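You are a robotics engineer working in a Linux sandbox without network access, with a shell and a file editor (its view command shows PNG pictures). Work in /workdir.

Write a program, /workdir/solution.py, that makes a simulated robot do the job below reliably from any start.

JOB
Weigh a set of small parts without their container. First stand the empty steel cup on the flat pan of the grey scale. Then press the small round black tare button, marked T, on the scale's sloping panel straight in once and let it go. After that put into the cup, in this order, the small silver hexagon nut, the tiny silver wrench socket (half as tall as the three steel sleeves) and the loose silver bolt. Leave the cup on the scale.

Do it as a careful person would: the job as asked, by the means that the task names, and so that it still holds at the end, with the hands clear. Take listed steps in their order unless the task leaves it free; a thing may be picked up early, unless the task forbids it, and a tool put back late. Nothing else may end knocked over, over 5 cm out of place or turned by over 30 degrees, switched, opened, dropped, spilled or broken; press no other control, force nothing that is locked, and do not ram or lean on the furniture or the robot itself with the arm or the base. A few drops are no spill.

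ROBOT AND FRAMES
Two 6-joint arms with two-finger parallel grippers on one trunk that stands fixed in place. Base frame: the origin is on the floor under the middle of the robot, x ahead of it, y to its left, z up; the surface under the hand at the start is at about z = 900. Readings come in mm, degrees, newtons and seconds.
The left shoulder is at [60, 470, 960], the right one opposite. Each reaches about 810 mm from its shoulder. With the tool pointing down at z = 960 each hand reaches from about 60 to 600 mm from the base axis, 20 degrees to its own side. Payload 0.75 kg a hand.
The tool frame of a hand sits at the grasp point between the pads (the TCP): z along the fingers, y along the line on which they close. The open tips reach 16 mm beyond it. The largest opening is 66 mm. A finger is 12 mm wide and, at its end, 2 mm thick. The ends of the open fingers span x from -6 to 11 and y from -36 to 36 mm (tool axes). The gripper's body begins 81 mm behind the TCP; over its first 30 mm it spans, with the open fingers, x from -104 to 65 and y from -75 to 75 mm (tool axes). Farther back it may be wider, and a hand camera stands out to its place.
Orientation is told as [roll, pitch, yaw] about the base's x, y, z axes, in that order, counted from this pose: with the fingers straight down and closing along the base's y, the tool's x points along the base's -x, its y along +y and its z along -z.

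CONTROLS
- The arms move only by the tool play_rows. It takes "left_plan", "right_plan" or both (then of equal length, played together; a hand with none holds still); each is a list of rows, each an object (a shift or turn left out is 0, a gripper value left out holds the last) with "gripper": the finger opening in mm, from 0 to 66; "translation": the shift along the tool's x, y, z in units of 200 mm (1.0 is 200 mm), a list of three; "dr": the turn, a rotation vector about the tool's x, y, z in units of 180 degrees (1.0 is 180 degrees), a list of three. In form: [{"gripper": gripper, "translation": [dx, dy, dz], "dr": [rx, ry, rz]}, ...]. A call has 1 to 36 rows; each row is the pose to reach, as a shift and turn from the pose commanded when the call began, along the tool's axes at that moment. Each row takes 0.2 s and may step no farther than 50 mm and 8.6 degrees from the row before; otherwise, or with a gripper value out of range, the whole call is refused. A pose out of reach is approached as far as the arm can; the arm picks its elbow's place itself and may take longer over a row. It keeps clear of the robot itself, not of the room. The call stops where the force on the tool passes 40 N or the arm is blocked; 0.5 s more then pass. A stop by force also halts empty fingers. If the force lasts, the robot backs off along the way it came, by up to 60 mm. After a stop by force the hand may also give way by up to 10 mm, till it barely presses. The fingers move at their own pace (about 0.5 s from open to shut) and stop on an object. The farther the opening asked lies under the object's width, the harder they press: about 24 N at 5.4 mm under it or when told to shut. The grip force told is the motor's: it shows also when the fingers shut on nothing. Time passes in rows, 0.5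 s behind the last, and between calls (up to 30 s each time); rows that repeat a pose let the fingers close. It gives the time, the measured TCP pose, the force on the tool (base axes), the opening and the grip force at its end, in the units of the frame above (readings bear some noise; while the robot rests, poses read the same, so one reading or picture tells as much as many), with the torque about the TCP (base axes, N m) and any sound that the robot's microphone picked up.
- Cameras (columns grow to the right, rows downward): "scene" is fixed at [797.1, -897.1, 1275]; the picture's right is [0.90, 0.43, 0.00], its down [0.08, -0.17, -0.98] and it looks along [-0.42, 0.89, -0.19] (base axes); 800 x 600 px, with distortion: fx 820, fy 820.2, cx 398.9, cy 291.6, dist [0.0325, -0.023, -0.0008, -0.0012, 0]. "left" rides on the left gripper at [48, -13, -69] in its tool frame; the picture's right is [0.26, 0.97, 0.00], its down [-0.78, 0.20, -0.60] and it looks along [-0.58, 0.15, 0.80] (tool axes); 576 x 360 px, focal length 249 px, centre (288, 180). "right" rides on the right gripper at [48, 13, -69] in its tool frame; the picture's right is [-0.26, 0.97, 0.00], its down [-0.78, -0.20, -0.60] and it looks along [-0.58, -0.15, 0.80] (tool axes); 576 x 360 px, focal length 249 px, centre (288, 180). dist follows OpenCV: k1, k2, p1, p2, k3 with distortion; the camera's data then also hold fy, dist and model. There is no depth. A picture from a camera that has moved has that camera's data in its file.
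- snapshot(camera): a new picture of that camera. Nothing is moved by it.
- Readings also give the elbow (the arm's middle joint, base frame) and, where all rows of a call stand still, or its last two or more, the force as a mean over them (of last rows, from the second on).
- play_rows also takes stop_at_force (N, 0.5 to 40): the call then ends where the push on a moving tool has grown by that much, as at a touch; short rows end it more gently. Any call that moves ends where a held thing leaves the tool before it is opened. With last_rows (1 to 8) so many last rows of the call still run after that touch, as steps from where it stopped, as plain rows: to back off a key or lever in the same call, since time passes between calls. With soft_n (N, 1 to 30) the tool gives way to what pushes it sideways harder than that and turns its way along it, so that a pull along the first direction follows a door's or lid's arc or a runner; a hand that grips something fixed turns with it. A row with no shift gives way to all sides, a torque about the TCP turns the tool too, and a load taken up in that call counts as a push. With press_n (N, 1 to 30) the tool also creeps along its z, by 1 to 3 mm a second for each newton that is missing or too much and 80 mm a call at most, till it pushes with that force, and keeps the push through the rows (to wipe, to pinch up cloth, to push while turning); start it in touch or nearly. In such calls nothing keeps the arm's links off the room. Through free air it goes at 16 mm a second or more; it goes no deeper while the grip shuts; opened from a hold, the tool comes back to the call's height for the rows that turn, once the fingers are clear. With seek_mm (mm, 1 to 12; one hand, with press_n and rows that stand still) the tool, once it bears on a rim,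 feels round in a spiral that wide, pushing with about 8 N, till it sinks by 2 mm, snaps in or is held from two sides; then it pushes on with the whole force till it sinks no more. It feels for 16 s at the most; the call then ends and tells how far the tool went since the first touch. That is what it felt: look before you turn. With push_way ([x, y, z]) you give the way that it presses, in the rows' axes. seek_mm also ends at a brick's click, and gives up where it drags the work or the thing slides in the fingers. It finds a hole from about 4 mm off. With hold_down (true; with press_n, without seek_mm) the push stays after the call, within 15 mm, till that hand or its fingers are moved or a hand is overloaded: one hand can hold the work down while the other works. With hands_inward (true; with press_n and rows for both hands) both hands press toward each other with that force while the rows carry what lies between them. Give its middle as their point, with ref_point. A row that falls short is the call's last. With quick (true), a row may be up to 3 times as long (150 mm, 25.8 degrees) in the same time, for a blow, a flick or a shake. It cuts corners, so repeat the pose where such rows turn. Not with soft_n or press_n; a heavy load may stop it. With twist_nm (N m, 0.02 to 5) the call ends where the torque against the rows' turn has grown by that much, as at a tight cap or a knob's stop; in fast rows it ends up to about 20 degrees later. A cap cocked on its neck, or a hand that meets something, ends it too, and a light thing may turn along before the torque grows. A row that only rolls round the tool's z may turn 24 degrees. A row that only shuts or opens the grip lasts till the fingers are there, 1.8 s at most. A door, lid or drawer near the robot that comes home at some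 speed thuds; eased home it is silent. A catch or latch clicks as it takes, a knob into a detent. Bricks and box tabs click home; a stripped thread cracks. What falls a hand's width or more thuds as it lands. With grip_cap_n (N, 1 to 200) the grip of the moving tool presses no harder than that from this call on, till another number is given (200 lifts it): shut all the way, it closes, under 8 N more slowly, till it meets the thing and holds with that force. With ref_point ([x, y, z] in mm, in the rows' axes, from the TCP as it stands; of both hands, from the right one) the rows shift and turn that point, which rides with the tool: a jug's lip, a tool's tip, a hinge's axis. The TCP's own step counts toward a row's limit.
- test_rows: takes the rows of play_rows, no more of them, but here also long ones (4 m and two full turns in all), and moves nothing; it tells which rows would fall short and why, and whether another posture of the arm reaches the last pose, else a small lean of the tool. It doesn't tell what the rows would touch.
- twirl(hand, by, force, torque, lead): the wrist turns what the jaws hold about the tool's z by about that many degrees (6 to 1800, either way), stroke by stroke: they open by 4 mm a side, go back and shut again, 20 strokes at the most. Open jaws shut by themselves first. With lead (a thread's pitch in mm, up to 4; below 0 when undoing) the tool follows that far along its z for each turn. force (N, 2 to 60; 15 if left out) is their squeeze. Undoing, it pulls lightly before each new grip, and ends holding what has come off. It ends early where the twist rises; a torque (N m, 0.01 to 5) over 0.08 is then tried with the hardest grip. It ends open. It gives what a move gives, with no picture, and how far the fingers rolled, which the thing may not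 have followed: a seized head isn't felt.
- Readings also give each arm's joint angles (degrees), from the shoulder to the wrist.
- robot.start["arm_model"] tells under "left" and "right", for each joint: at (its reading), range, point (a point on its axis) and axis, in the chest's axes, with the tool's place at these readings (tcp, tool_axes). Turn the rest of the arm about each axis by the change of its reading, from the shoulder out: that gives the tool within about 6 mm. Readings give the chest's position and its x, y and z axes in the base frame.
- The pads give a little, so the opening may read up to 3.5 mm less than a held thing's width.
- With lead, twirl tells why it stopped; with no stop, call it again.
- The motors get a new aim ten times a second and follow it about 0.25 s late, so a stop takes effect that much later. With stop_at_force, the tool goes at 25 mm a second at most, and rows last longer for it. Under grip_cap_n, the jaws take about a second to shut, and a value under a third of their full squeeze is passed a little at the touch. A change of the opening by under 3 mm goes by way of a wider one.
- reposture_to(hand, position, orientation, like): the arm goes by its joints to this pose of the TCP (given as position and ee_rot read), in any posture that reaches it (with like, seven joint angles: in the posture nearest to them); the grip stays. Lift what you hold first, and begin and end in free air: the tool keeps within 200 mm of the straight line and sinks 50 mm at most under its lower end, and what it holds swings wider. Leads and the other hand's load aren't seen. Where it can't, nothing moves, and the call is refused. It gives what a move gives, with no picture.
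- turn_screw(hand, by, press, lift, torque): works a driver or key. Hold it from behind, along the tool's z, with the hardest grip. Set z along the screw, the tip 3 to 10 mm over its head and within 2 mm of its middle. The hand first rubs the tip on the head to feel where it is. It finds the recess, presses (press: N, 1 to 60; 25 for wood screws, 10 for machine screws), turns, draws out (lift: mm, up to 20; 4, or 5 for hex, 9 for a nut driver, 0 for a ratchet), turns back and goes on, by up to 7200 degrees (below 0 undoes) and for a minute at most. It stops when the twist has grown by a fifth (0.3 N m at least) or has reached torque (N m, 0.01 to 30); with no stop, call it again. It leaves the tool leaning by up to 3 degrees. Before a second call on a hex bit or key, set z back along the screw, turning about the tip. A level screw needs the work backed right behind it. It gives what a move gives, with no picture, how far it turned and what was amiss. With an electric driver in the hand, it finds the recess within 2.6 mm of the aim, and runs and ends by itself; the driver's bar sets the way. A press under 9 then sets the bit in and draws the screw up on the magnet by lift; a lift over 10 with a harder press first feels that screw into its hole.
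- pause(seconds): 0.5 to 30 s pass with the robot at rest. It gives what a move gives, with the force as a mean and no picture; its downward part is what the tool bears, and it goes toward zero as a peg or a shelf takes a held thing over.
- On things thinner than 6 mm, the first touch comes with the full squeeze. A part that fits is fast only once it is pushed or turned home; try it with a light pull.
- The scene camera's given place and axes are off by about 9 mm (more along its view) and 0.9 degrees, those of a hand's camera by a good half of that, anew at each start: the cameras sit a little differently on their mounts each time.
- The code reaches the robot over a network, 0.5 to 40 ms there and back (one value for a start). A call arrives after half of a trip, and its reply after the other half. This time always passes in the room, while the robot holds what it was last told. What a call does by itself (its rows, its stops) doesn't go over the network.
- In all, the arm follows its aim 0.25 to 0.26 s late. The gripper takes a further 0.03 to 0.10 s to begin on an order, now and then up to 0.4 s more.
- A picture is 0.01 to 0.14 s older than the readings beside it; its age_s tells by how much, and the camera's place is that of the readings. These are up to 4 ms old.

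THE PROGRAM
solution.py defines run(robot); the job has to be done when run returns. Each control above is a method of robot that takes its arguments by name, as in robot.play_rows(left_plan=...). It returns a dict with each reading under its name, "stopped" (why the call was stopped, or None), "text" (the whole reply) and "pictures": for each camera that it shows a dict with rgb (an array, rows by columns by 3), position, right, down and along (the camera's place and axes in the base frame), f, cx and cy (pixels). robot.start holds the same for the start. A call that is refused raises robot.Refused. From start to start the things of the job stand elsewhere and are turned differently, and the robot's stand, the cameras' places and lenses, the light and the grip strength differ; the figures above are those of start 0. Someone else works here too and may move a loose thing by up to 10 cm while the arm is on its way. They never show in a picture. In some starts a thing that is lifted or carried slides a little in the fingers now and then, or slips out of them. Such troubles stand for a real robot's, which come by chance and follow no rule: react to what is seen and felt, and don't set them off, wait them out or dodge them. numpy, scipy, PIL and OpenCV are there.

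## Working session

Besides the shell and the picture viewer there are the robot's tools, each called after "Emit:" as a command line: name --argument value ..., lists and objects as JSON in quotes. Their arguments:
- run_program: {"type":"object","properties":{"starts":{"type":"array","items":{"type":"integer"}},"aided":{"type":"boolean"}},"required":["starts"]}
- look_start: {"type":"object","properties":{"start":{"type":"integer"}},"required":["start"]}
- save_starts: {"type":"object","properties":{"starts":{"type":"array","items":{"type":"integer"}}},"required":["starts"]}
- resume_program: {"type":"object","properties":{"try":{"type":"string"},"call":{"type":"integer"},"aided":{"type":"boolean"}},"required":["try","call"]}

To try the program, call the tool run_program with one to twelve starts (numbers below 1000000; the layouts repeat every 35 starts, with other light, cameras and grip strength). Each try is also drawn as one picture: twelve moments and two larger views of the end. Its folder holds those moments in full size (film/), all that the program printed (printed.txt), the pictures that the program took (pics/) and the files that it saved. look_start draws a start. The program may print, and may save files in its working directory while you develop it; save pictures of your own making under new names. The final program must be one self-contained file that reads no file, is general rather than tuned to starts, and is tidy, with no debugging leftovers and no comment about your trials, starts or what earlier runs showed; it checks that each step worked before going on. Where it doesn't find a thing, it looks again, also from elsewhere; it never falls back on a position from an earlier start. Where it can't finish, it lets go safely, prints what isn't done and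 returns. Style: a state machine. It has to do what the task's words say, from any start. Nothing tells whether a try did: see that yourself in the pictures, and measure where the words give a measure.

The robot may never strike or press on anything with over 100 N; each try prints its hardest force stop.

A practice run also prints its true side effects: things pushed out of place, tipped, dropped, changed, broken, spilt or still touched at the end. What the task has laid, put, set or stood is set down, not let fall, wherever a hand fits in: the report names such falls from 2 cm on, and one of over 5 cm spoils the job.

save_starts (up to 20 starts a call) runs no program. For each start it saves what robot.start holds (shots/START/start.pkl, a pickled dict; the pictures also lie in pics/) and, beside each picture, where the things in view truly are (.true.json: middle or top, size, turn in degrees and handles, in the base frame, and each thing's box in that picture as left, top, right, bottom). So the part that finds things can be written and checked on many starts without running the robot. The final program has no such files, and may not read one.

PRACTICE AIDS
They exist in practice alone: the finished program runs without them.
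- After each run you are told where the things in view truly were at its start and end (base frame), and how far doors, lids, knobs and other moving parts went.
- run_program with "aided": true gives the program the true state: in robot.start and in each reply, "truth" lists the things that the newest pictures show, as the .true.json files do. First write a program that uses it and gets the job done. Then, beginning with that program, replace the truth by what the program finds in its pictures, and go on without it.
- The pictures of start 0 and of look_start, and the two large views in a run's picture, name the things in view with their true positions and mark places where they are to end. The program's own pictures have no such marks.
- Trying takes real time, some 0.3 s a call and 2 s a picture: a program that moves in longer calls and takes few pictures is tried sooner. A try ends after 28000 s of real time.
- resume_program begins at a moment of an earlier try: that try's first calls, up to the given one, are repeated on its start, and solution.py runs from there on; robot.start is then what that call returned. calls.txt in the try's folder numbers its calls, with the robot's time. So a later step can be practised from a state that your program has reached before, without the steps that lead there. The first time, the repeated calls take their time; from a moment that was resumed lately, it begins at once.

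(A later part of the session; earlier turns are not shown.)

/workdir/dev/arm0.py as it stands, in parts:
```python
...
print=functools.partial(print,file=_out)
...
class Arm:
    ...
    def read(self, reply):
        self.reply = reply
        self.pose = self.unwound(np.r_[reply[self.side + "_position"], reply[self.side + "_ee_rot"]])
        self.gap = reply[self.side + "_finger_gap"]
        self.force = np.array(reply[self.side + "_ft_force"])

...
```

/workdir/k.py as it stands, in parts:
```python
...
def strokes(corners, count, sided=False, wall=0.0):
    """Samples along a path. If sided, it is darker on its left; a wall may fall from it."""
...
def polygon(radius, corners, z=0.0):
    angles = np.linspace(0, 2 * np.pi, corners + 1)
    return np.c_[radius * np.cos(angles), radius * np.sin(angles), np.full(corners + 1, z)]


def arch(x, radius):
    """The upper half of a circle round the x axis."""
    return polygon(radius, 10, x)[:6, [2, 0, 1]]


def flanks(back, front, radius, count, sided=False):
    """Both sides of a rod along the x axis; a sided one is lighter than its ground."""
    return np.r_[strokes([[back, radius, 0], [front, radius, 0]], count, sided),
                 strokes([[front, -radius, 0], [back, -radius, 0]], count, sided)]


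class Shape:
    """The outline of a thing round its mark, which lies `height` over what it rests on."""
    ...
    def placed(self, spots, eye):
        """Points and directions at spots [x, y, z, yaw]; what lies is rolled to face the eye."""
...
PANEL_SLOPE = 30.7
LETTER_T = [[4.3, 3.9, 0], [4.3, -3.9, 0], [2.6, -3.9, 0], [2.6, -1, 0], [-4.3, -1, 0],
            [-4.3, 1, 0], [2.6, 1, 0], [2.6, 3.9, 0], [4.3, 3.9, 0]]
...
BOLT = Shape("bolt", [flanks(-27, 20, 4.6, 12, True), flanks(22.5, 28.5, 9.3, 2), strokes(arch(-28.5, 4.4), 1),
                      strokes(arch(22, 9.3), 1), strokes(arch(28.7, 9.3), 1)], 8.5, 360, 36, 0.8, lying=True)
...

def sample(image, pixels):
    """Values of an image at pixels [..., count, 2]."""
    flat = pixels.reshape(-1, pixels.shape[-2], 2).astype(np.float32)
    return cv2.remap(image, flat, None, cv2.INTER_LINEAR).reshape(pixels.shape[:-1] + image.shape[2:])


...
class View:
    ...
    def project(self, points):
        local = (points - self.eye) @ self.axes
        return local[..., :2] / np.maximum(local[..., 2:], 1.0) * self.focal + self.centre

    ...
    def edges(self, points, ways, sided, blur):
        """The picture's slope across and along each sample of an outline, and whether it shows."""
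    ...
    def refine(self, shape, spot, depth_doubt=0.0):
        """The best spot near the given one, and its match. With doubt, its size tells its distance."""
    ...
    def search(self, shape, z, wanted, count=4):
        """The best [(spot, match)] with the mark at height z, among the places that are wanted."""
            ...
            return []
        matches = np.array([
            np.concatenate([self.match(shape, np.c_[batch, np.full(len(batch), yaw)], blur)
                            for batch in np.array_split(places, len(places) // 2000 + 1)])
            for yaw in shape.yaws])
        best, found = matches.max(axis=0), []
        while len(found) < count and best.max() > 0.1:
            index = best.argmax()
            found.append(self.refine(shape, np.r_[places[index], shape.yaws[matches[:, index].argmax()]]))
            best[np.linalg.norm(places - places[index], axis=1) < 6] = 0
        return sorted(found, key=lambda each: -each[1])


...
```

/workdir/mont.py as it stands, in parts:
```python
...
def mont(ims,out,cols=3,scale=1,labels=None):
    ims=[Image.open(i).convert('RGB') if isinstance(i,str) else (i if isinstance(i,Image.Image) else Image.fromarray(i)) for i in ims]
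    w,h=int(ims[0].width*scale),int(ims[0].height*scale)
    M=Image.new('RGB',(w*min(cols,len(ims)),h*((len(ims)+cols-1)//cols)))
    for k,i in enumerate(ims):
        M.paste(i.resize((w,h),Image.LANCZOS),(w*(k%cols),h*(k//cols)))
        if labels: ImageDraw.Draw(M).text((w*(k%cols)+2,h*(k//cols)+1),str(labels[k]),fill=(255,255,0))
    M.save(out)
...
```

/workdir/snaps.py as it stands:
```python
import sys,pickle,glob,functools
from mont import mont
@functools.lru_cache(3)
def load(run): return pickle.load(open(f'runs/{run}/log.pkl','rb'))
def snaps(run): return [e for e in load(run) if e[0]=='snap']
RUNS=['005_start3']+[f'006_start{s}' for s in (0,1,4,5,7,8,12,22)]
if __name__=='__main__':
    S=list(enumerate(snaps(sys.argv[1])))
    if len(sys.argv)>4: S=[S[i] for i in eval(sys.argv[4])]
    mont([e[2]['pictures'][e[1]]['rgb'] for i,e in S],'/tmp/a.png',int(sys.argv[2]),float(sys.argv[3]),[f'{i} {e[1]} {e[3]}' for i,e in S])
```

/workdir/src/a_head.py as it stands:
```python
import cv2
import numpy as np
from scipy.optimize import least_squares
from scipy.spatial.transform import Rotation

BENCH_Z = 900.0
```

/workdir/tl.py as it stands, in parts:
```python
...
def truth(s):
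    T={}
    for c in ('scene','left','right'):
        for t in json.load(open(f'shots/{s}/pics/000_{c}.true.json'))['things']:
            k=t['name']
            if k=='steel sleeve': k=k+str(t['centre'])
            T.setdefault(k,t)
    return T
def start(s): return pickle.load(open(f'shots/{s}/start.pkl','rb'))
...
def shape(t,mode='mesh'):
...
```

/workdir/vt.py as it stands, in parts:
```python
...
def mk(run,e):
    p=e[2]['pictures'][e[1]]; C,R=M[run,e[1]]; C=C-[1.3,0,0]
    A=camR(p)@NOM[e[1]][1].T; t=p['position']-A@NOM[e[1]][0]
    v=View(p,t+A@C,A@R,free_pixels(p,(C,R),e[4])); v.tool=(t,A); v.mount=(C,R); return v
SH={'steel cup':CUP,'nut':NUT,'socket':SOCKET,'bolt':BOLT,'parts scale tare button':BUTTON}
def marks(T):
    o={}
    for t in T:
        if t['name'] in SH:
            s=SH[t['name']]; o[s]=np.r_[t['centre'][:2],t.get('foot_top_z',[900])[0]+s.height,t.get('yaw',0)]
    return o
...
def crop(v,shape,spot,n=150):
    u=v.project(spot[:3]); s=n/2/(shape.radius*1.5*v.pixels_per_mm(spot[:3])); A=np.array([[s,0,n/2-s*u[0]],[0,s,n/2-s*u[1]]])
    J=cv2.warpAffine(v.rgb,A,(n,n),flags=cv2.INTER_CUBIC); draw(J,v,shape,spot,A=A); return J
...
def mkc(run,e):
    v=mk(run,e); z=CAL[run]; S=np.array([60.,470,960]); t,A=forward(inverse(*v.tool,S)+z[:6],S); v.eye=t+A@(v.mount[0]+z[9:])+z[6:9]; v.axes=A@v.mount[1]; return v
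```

View /tmp/a.png

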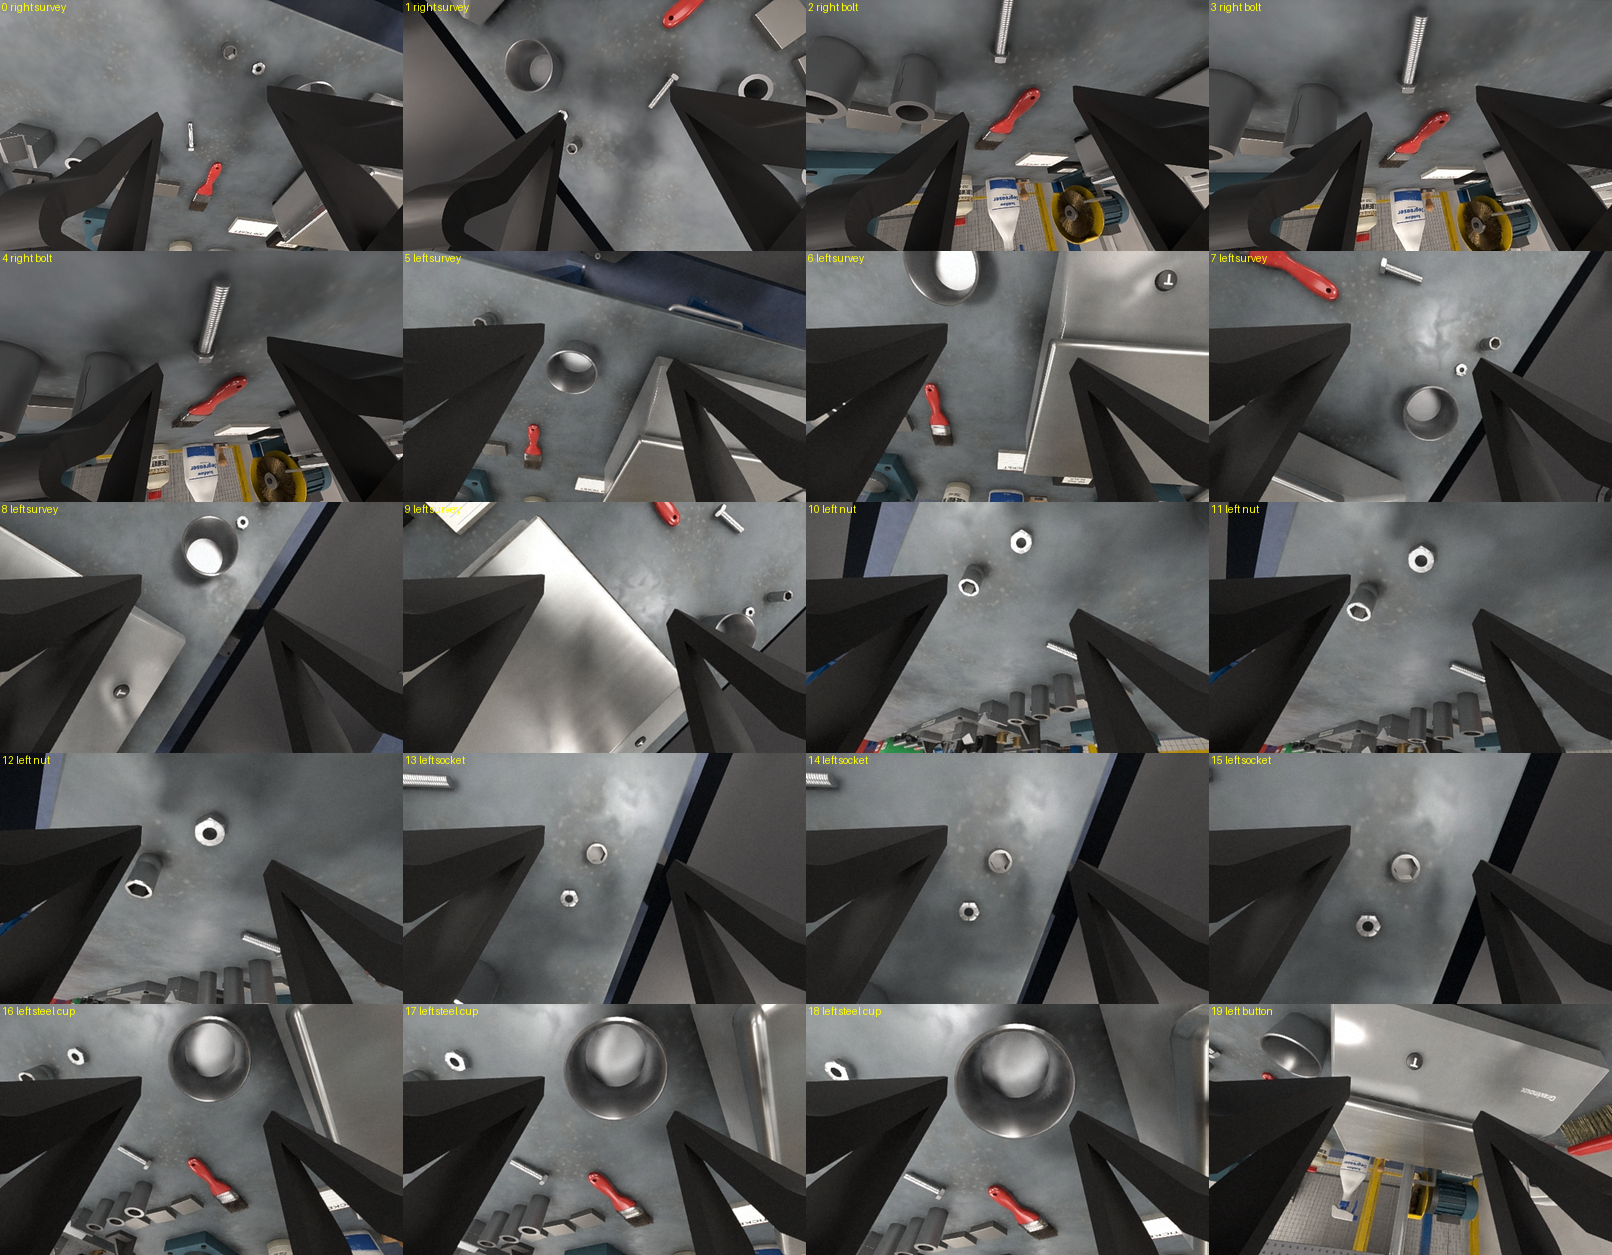

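View /workdir/start0/pics/000_scene.png

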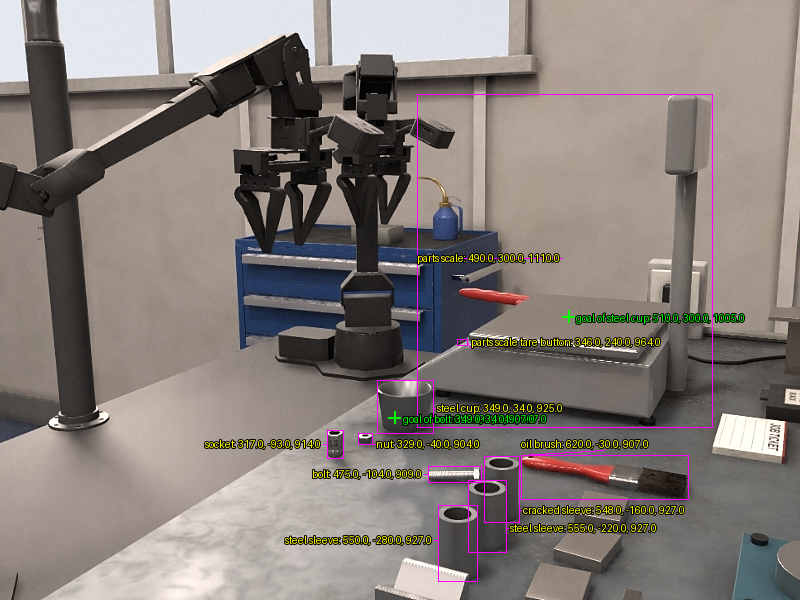

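```bash
cd /workdir && python3 -c "
from tl import *
names=set()
for s in range(35):
    T=truth(s); names|=set(t['name'] for t in T.values())
    g=lambda n:(('%4d %4d'%tuple(T[n]['centre'][:2]))+(' y%4d'%T[n]['yaw'] if n=='bolt' else '')+' r%3d'%np.hypot(T[n]['centre'][0]-60,T[n]['centre'][1]-470)) if n in T else '  --  '
    st=start(s)
    print('%2d'%s,'scale',g('parts scale')[:9],'| cup',g('steel cup'),'| nut',g('nut'),'| sock',g('socket'),'| bolt',g('bolt'), '| L',np.round(st['left_position']).astype(int),'R',np.round(st['right_position']).astype(int)[:2])
print(names)
"
```

```text
 0 scale  490  300 | cup  349   34 r523 | nut  329  -40 r576 | sock  317  -93 r618 | bolt  475 -104 y-164 r708 | L [ 255  139 1162] R [ 270 -106]
 1 scale  490  300 | cup  474   67 r577 | nut  370   22 r544 | sock  321  -51 r582 | bolt  394 -121 y  86 r678 | L [ 258  133 1162] R [274 -97]
 2 scale  490  400 | cup  597  164 r618 | nut  287  172 r374 | sock  268  -11 r524 | bolt  362   17 y   2 r544 | L [ 312  279 1163] R [ 301 -470]
 3 scale  540  350 | cup  508  104 r578 | nut  441   51 r566 | sock  475  -78 r687 | bolt  410  -77 y-171 r649 | L [ 279  218 1162] R [ 301 -470]
 4 scale  540  350 | cup  518  -28 r676 | nut  417   -4 r593 | sock  319  -65 r594 | bolt  437  -89 y-116 r674 | L [ 253  140 1162] R [ 272 -102]
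 5 scale  490  400 | cup  597  150 r625 | nut  370  200 r411 | sock  291   87 r447 | bolt  350   72 y  44 r492 | L [ 303  289 1163] R [ 301 -470]
 6 scale  540  350 | cup  413   83 r523 | nut  353   -4 r557 | sock  502  132 r556 | bolt  485 -118 y  -2 r725 | L [ 271  228 1163] R [ 301 -470]
 7 scale  490  400 | cup  583  171 r602 | nut  285  182 r365 | sock  321  -42 r574 | bolt  436  121 y 168 r513 | L [ 307  284 1162] R [ 301 -470]
 8 scale  490  300 | cup  465  -55 r663 | nut  321   -5 r541 | sock  391   -5 r578 | bolt  431 -181 y 167 r749 | L [ 271  104 1162] R [ 262 -125]
 9 scale  490  300 | cup  464   77 r563 | nut  426  -26 r616 | sock  339    8 r539 | bolt  414 -113 y 177 r682 | L [ 289  205 1162] R [ 301 -470]
10 scale  540  350 | cup  524   61 r618 | nut  315  209 r364 | sock  339  104 r460 | bolt  434   63 y  11 r552 | L [ 314  278 1162] R [ 301 -470]
11 scale  540  350 | cup  450   84 r548 | nut  354  155 r430 | sock  446  -37 r637 | bolt  396  -41 y-109 r611 | L [ 268  233 1162] R [ 301 -470]
12 scale  490  300 | cup  436   54 r560 | nut  304  -21 r548 | sock  301 -156 r670 | bolt  417  -42 y 119 r624 | L [ 302  186 1162] R [ 301 -470]
13 scale  540  250 | cup  527   23 r646 | nut  426    5 r591 | sock  324  -33 r568 | bolt  444  -53 y-102 r648 | L [ 293  200 1162] R [ 300 -470]
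14 scale  490  400 | cup  506  166 r539 | nut  434  137 r500 | sock  282  150 r389 | bolt  340    1 y 131 r546 | L [ 282  310 1163] R [ 301 -470]
15 scale  490  400 | cup  615  170 r630 | nut  370  191 r417 | sock  266   82 r439 | bolt  423  -73 y-139 r653 | L [ 301  348 1163] R [ 300 -470]
16 scale  490  400 | cup  568  184 r582 | nut  298  171 r382 | sock  325  -16 r553 | bolt  491   15 y-102 r626 | L [ 303  288 1162] R [ 300 -470]
17 scale  490  300 | cup  353   47 r514 | nut  277   55 r468 | sock  427    5 r592 | bolt  491  -80 y 104 r698 | L [ 310  172 1161] R [ 301 -470]
18 scale  490  400 | cup  565  149 r598 | nut  381  130 r467 | sock  394   39 r545 | bolt  456    8 y  91 r608 | L [ 308  283 1163] R [ 301 -470]
19 scale  540  350 | cup  465   90 r555 | nut  331   -8 r549 | sock  452    5 r608 | bolt  446  -77 y -31 r669 | L [ 302  185 1162] R [ 301 -470]
20 scale  490  400 | cup  581  162 r605 | nut  390   96 r498 | sock  294   35 r493 | bolt  507   15 y 157 r637 | L [ 292  300 1163] R [ 300 -470]
21 scale  540  350 | cup  492   61 r594 | nut  460  130 r524 | sock  358  -58 r606 | bolt  496  -75 y  99 r697 | L [ 279  219 1184] R [ 300 -470]
22 scale  540  450 | cup  516  190 r535 | nut  505  260 r492 | sock  402   85 r514 | bolt  503   23 y-159 r629 | L [ 290  303 1163] R [ 301 -470]
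23 scale  490  400 | cup  412   73 r530 | nut  279  235 r321 | sock  284  130 r407 | bolt  392  -39 y -82 r607 | L [ 290  302 1163] R [ 300 -471]
24 scale  490  300 | cup  377   -3 r569 | nut  463  -41 r650 | sock  502  -54 r685 | bolt  452 -187 y -45 r765 | L [ 305  182 1162] R [278 -84]
25 scale  590  400 | cup  539   41 r643 | nut  404   24 r563 | sock  439   90 r536 | bolt  460   14 y -74 r606 | L [ 272  227 1162] R [ 301 -470]
26 scale  490  400 | cup  574  167 r596 | nut  346  127 r446 | sock  450  164 r495 | bolt  461  -66 y-119 r669 | L [ 309  282 1163] R [ 300 -470]
27 scale  590  400 | cup  545  155 r578 | nut  407   81 r521 | sock  394   25 r556 | bolt  494    9 y-125 r633 | L [ 270  230 1189] R [ 301 -470]
28 scale  490  400 | cup  523  158 r558 | nut  392  186 r436 | sock  398  129 r480 | bolt  390  -10 y -43 r582 | L [ 316  352 1163] R [ 301 -470]
29 scale  490  500 | cup  538  274 r516 | nut  305  236 r338 | sock  390  307 r368 | bolt  484   31 y -93 r610 | L [ 284  308 1162] R [ 300 -470]
30 scale  540  350 | cup  553  114 r608 | nut  450  128 r518 | sock  490  -82 r699 | bolt  507  -20 y  11 r663 | L [ 288  206 1162] R [ 300 -470]
31 scale  490  300 | cup  428   76 r539 | nut  263  -40 r548 | sock  287   87 r445 | bolt  438 -162 y -31 r736 | L [ 304  183 1162] R [278 -84]
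32 scale  490  300 | cup  450   28 r589 | nut  328  -83 r614 | sock  375   95 r489 | bolt  559  -88 y  24 r748 | L [ 291  203 1162] R [273 -99]
33 scale  490  400 | cup  496  177 r525 | nut  268  220 r325 | sock  398  133 r477 | bolt  398  -45 y  17 r616 | L [ 273  318 1184] R [ 300 -470]
34 scale  540  350 | cup  517   65 r610 | nut  383   99 r491 | sock  441  106 r526 | bolt  532  -16 y  15 r677 | L [ 315  276 1162] R [ 300 -470]
{'socket', 'right bench drawer', 'steel blank', 'nut', 'vee block', 'steel sleeve', 'parts scale pan', 'oil brush', 'bolt', 'cracked sleeve', 'steel cup', 'parts scale tare button', 'setup block', 'angle plate', 'parts scale', 'hand brush', 'left bench drawer'}
```

```bash
cd /workdir && cat > t4.py <<'E'
from vt import *
o=[];l=[]
for run in RUNS:
    for i,e in enumerate(snaps(run)):
        if e[4]<60 or e[3]=='display': continue
        v=mkc(run,e) if e[1]=='left' else mk(run,e)
        m=marks(e[2]['truth']).get(BOLT)
        if m is None: continue
        m[3]+=180; s=BOLT
        P,W=s.placed(m[None],v.eye); d=np.linalg.norm(m[:3]-v.eye)
        if v.edges(P,W,s.sided,1)[2].mean()<.95 or d>290: continue
        if e[1]!='left':
            f=v.search(s,m[2],lambda p:np.linalg.norm(p-m[:3],axis=1)<35,2)
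            if not f: continue
            m=f[0][0]
        pts=np.dstack([*np.meshgrid(np.linspace(-40,40,320),np.linspace(20,-20,160)),np.zeros((160,320))]).reshape(-1,3)
        sh=Shape('x',[np.c_[pts,np.zeros((len(pts),5))]],0,360,1,1,True)
        u=v.project(sh.placed(m[None],v.eye)[0][0]).reshape(160,320,2); o.append(sample(v.rgb,u)); l.append('%s %s %d d%d el%d'%(run[9:],e[1],i,d,np.degrees(np.arcsin((v.eye[2]-m[2])/d))))
print(len(o)); mont(o[:40],'/tmp/a.png',5,1,l)
E
python3 t4.py
```

```text
44
```

View /tmp/a.png

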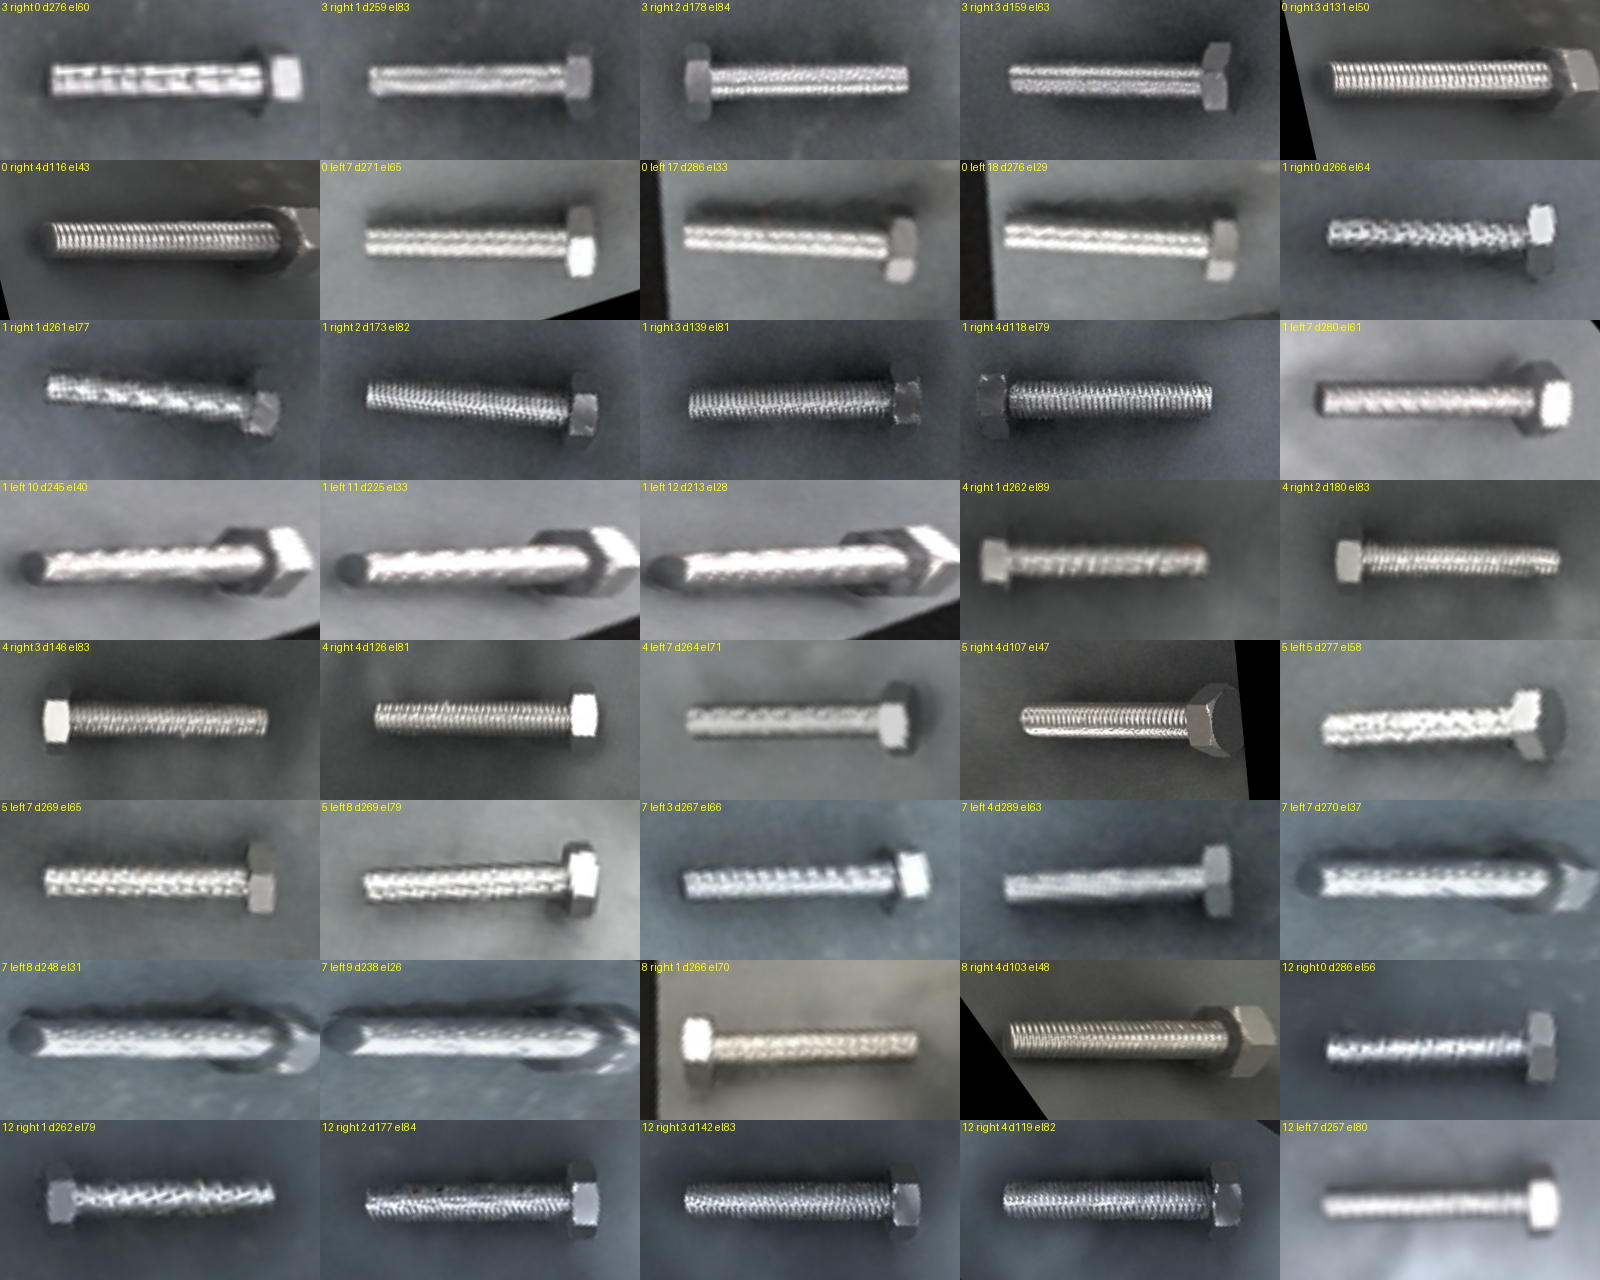

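```bash
cd /workdir && python3 - <<'E'
s=open('src/c_vision.py').read()
a=s.index('LETTER_T ='); b=s.index('def sample')
s=s[:a]+'''LETTER_T = [[5, 4, 0], [5, -4, 0], [3, -4, 0], [3, -1.1, 0], [-4.2, -1.1, 0],
            [-4.2, 1.1, 0], [3, 1.1, 0], [3, 4, 0], [5, 4, 0]]

CUP = Shape("cup", [strokes(polygon(35.35, 48), 1), strokes(polygon(33.4, 48), 1)], 50.0, 360, 1, 0.5)
NUT = Shape("nut", [strokes(polygon(4.1, 16), 1, True), strokes(polygon(9.6, 6, -0.7), 4)], 8.0, 60, 3, 0.5)
SOCKET = Shape("socket", [strokes(polygon(8.9, 24), 1), strokes(polygon(7.2, 6), 3)], 28.0, 60, 3, 0.4)
BOLT = Shape("bolt", [flanks(-27, 20, 4.0, 12, True), flanks(23, 28, 9.3, 1), strokes(arch(-28.5, 4.2), 1),
                      strokes(arch(22, 9), 1), strokes(arch(28.7, 9), 1)], 8.5, 360, 36, 0.8, lying=True)
BUTTON = Shape("button", [strokes(polygon(8.45, 24), 1, True, wall=3.5), strokes(LETTER_T, 2, True)],
               66.0, 360, 18, 0.5, slope=PANEL_SLOPE)


'''+s[b:]
s=s.replace('''            found.append(self.refine(shape, np.r_[places[index], shape.yaws[matches[:, index].argmax()]]))
''','''            yaw = shape.yaws[matches[:, index].argmax()]
            fits = [self.refine(shape, np.r_[places[index], yaw + half]) for half in (0, 180)[:1 + shape.lying]]
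            found.append(max(fits, key=lambda fit: fit[1]))
''')
open('src/c_vision.py','w').write(s)
E
cat src/a_head.py src/b_kin.py src/c_vision.py > k.py
cat > t5.py <<'E'
from vt import *
import time
TP={s:[] for s in SH.values()}; FP={s:[] for s in SH.values()}; T={s:0 for s in SH.values()}; n=0
for run in RUNS:
    known={}
    for i,e in enumerate(snaps(run)):
        known.update(marks(e[2]['truth']))
        if e[3]!='survey' and i%3!=1 or e[4]<60 or e[3] in('display','fingers'): continue
        v=mk(run,e); n+=1
        for s in SH.values():
            box=([280,100],[520,540]) if s is BUTTON else ([200,-330],[720,420])
            t=time.time(); f=v.search(s,900+s.height,lambda p:((p[:,:2]>box[0])&(p[:,:2]<box[1])).all(1),4); T[s]+=time.time()-t
            m=known.get(s); hit=0
            for sp,sc in f:
                if m is not None and np.linalg.norm(sp[:2]-m[:2])<35: hit=max(hit,sc)
                else: FP[s].append((sc,crop(v,s,sp),run[9:]+' %d'%i))
            if m is not None:
                P,W=s.placed(m[None],v.eye); d=np.linalg.norm(m[:3]-v.eye)
                if v.edges(P,W,s.sided,1)[2].mean()>.95 and d<2*(v.eye[2]-m[2]): TP[s].append(hit)
o=[];l=[]
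for s in TP:
    FP[s].sort(key=lambda a:-a[0])
    print(s.name,'t %.2f'%(T[s]/n),'TP',np.round(sorted(TP[s]),2).tolist()); print('   FP',[round(float(a[0]),2) for a in FP[s][:14]])
    o+=[a[1] for a in FP[s][:10]]; l+=['%s %.2f %s'%(s.name,a[0],a[2]) for a in FP[s][:10]]
mont(o,'/tmp/a.png',10,1,l)
E
time python3 t5.py
```

```text
cup t 1.81 TP [0.47, 0.65, 0.68, 0.68, 0.68, 0.73, 0.73, 0.73, 0.74, 0.77, 0.78, 0.78, 0.8, 0.82, 0.83, 0.84, 0.84, 0.85, 0.86, 0.87, 0.88, 0.89, 0.9, 0.91]
   FP [0.78, 0.78, 0.73, 0.63, 0.62, 0.61, 0.61, 0.58, 0.57, 0.56, 0.55, 0.55, 0.54, 0.54]
nut t 0.28 TP [0.0, 0.0, 0.68, 0.78, 0.79, 0.84, 0.84, 0.85, 0.86, 0.87, 0.87, 0.87, 0.87, 0.88, 0.88, 0.88, 0.88, 0.89, 0.89, 0.89, 0.89, 0.89, 0.89, 0.9, 0.9, 0.91, 0.91, 0.91, 0.91, 0.91, 0.91, 0.91, 0.91, 0.91, 0.91, 0.91, 0.91, 0.92, 0.92, 0.92, 0.92, 0.92, 0.93, 0.93, 0.93, 0.94, 0.94, 0.94, 0.94, 0.94]
   FP [0.87, 0.82, 0.82, 0.82, 0.79, 0.79, 0.77, 0.71, 0.69, 0.68, 0.67, 0.64, 0.64, 0.64]
socket t 0.30 TP [0.0, 0.0, 0.0, 0.55, 0.57, 0.58, 0.61, 0.62, 0.69, 0.74, 0.74, 0.76, 0.76, 0.77, 0.78, 0.8, 0.81, 0.82, 0.83, 0.85, 0.86, 0.86, 0.87, 0.9, 0.9, 0.9, 0.9, 0.9, 0.92, 0.92, 0.94, 0.94, 0.94, 0.94, 0.95, 0.95, 0.95, 0.95, 0.95, 0.95, 0.96, 0.97, 0.97, 0.97, 0.97, 0.97, 0.97, 0.98]
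   FP [0.89, 0.88, 0.84, 0.83, 0.83, 0.82, 0.82, 0.82, 0.81, 0.8, 0.8, 0.8, 0.79, 0.79]
bolt t 2.34 TP [0.0, 0.0, 0.0, 0.0, 0.47, 0.62, 0.63, 0.64, 0.64, 0.66, 0.68, 0.68, 0.7, 0.7, 0.7, 0.7, 0.7, 0.71, 0.72, 0.73, 0.73, 0.73, 0.73, 0.75, 0.75, 0.75, 0.75, 0.75, 0.76, 0.76, 0.76, 0.78, 0.78, 0.79, 0.79, 0.79, 0.8, 0.82, 0.85, 0.87, 0.87]
   FP [0.7, 0.7, 0.7, 0.69, 0.69, 0.69, 0.68, 0.68, 0.68, 0.68, 0.67, 0.67, 0.67, 0.67]
button t 0.47 TP [0.29, 0.5, 0.54, 0.57, 0.6, 0.6, 0.63, 0.66, 0.67, 0.68, 0.68, 0.68, 0.69, 0.69, 0.72, 0.72, 0.75, 0.75, 0.8, 0.8, 0.81, 0.81, 0.82, 0.82, 0.82]
   FP [0.48, 0.48, 0.47, 0.47, 0.47, 0.47, 0.47, 0.47, 0.47, 0.46, 0.46, 0.46, 0.46, 0.46]
real	8m55.137s
user	9m15.767s
sys	0m30.274s
```

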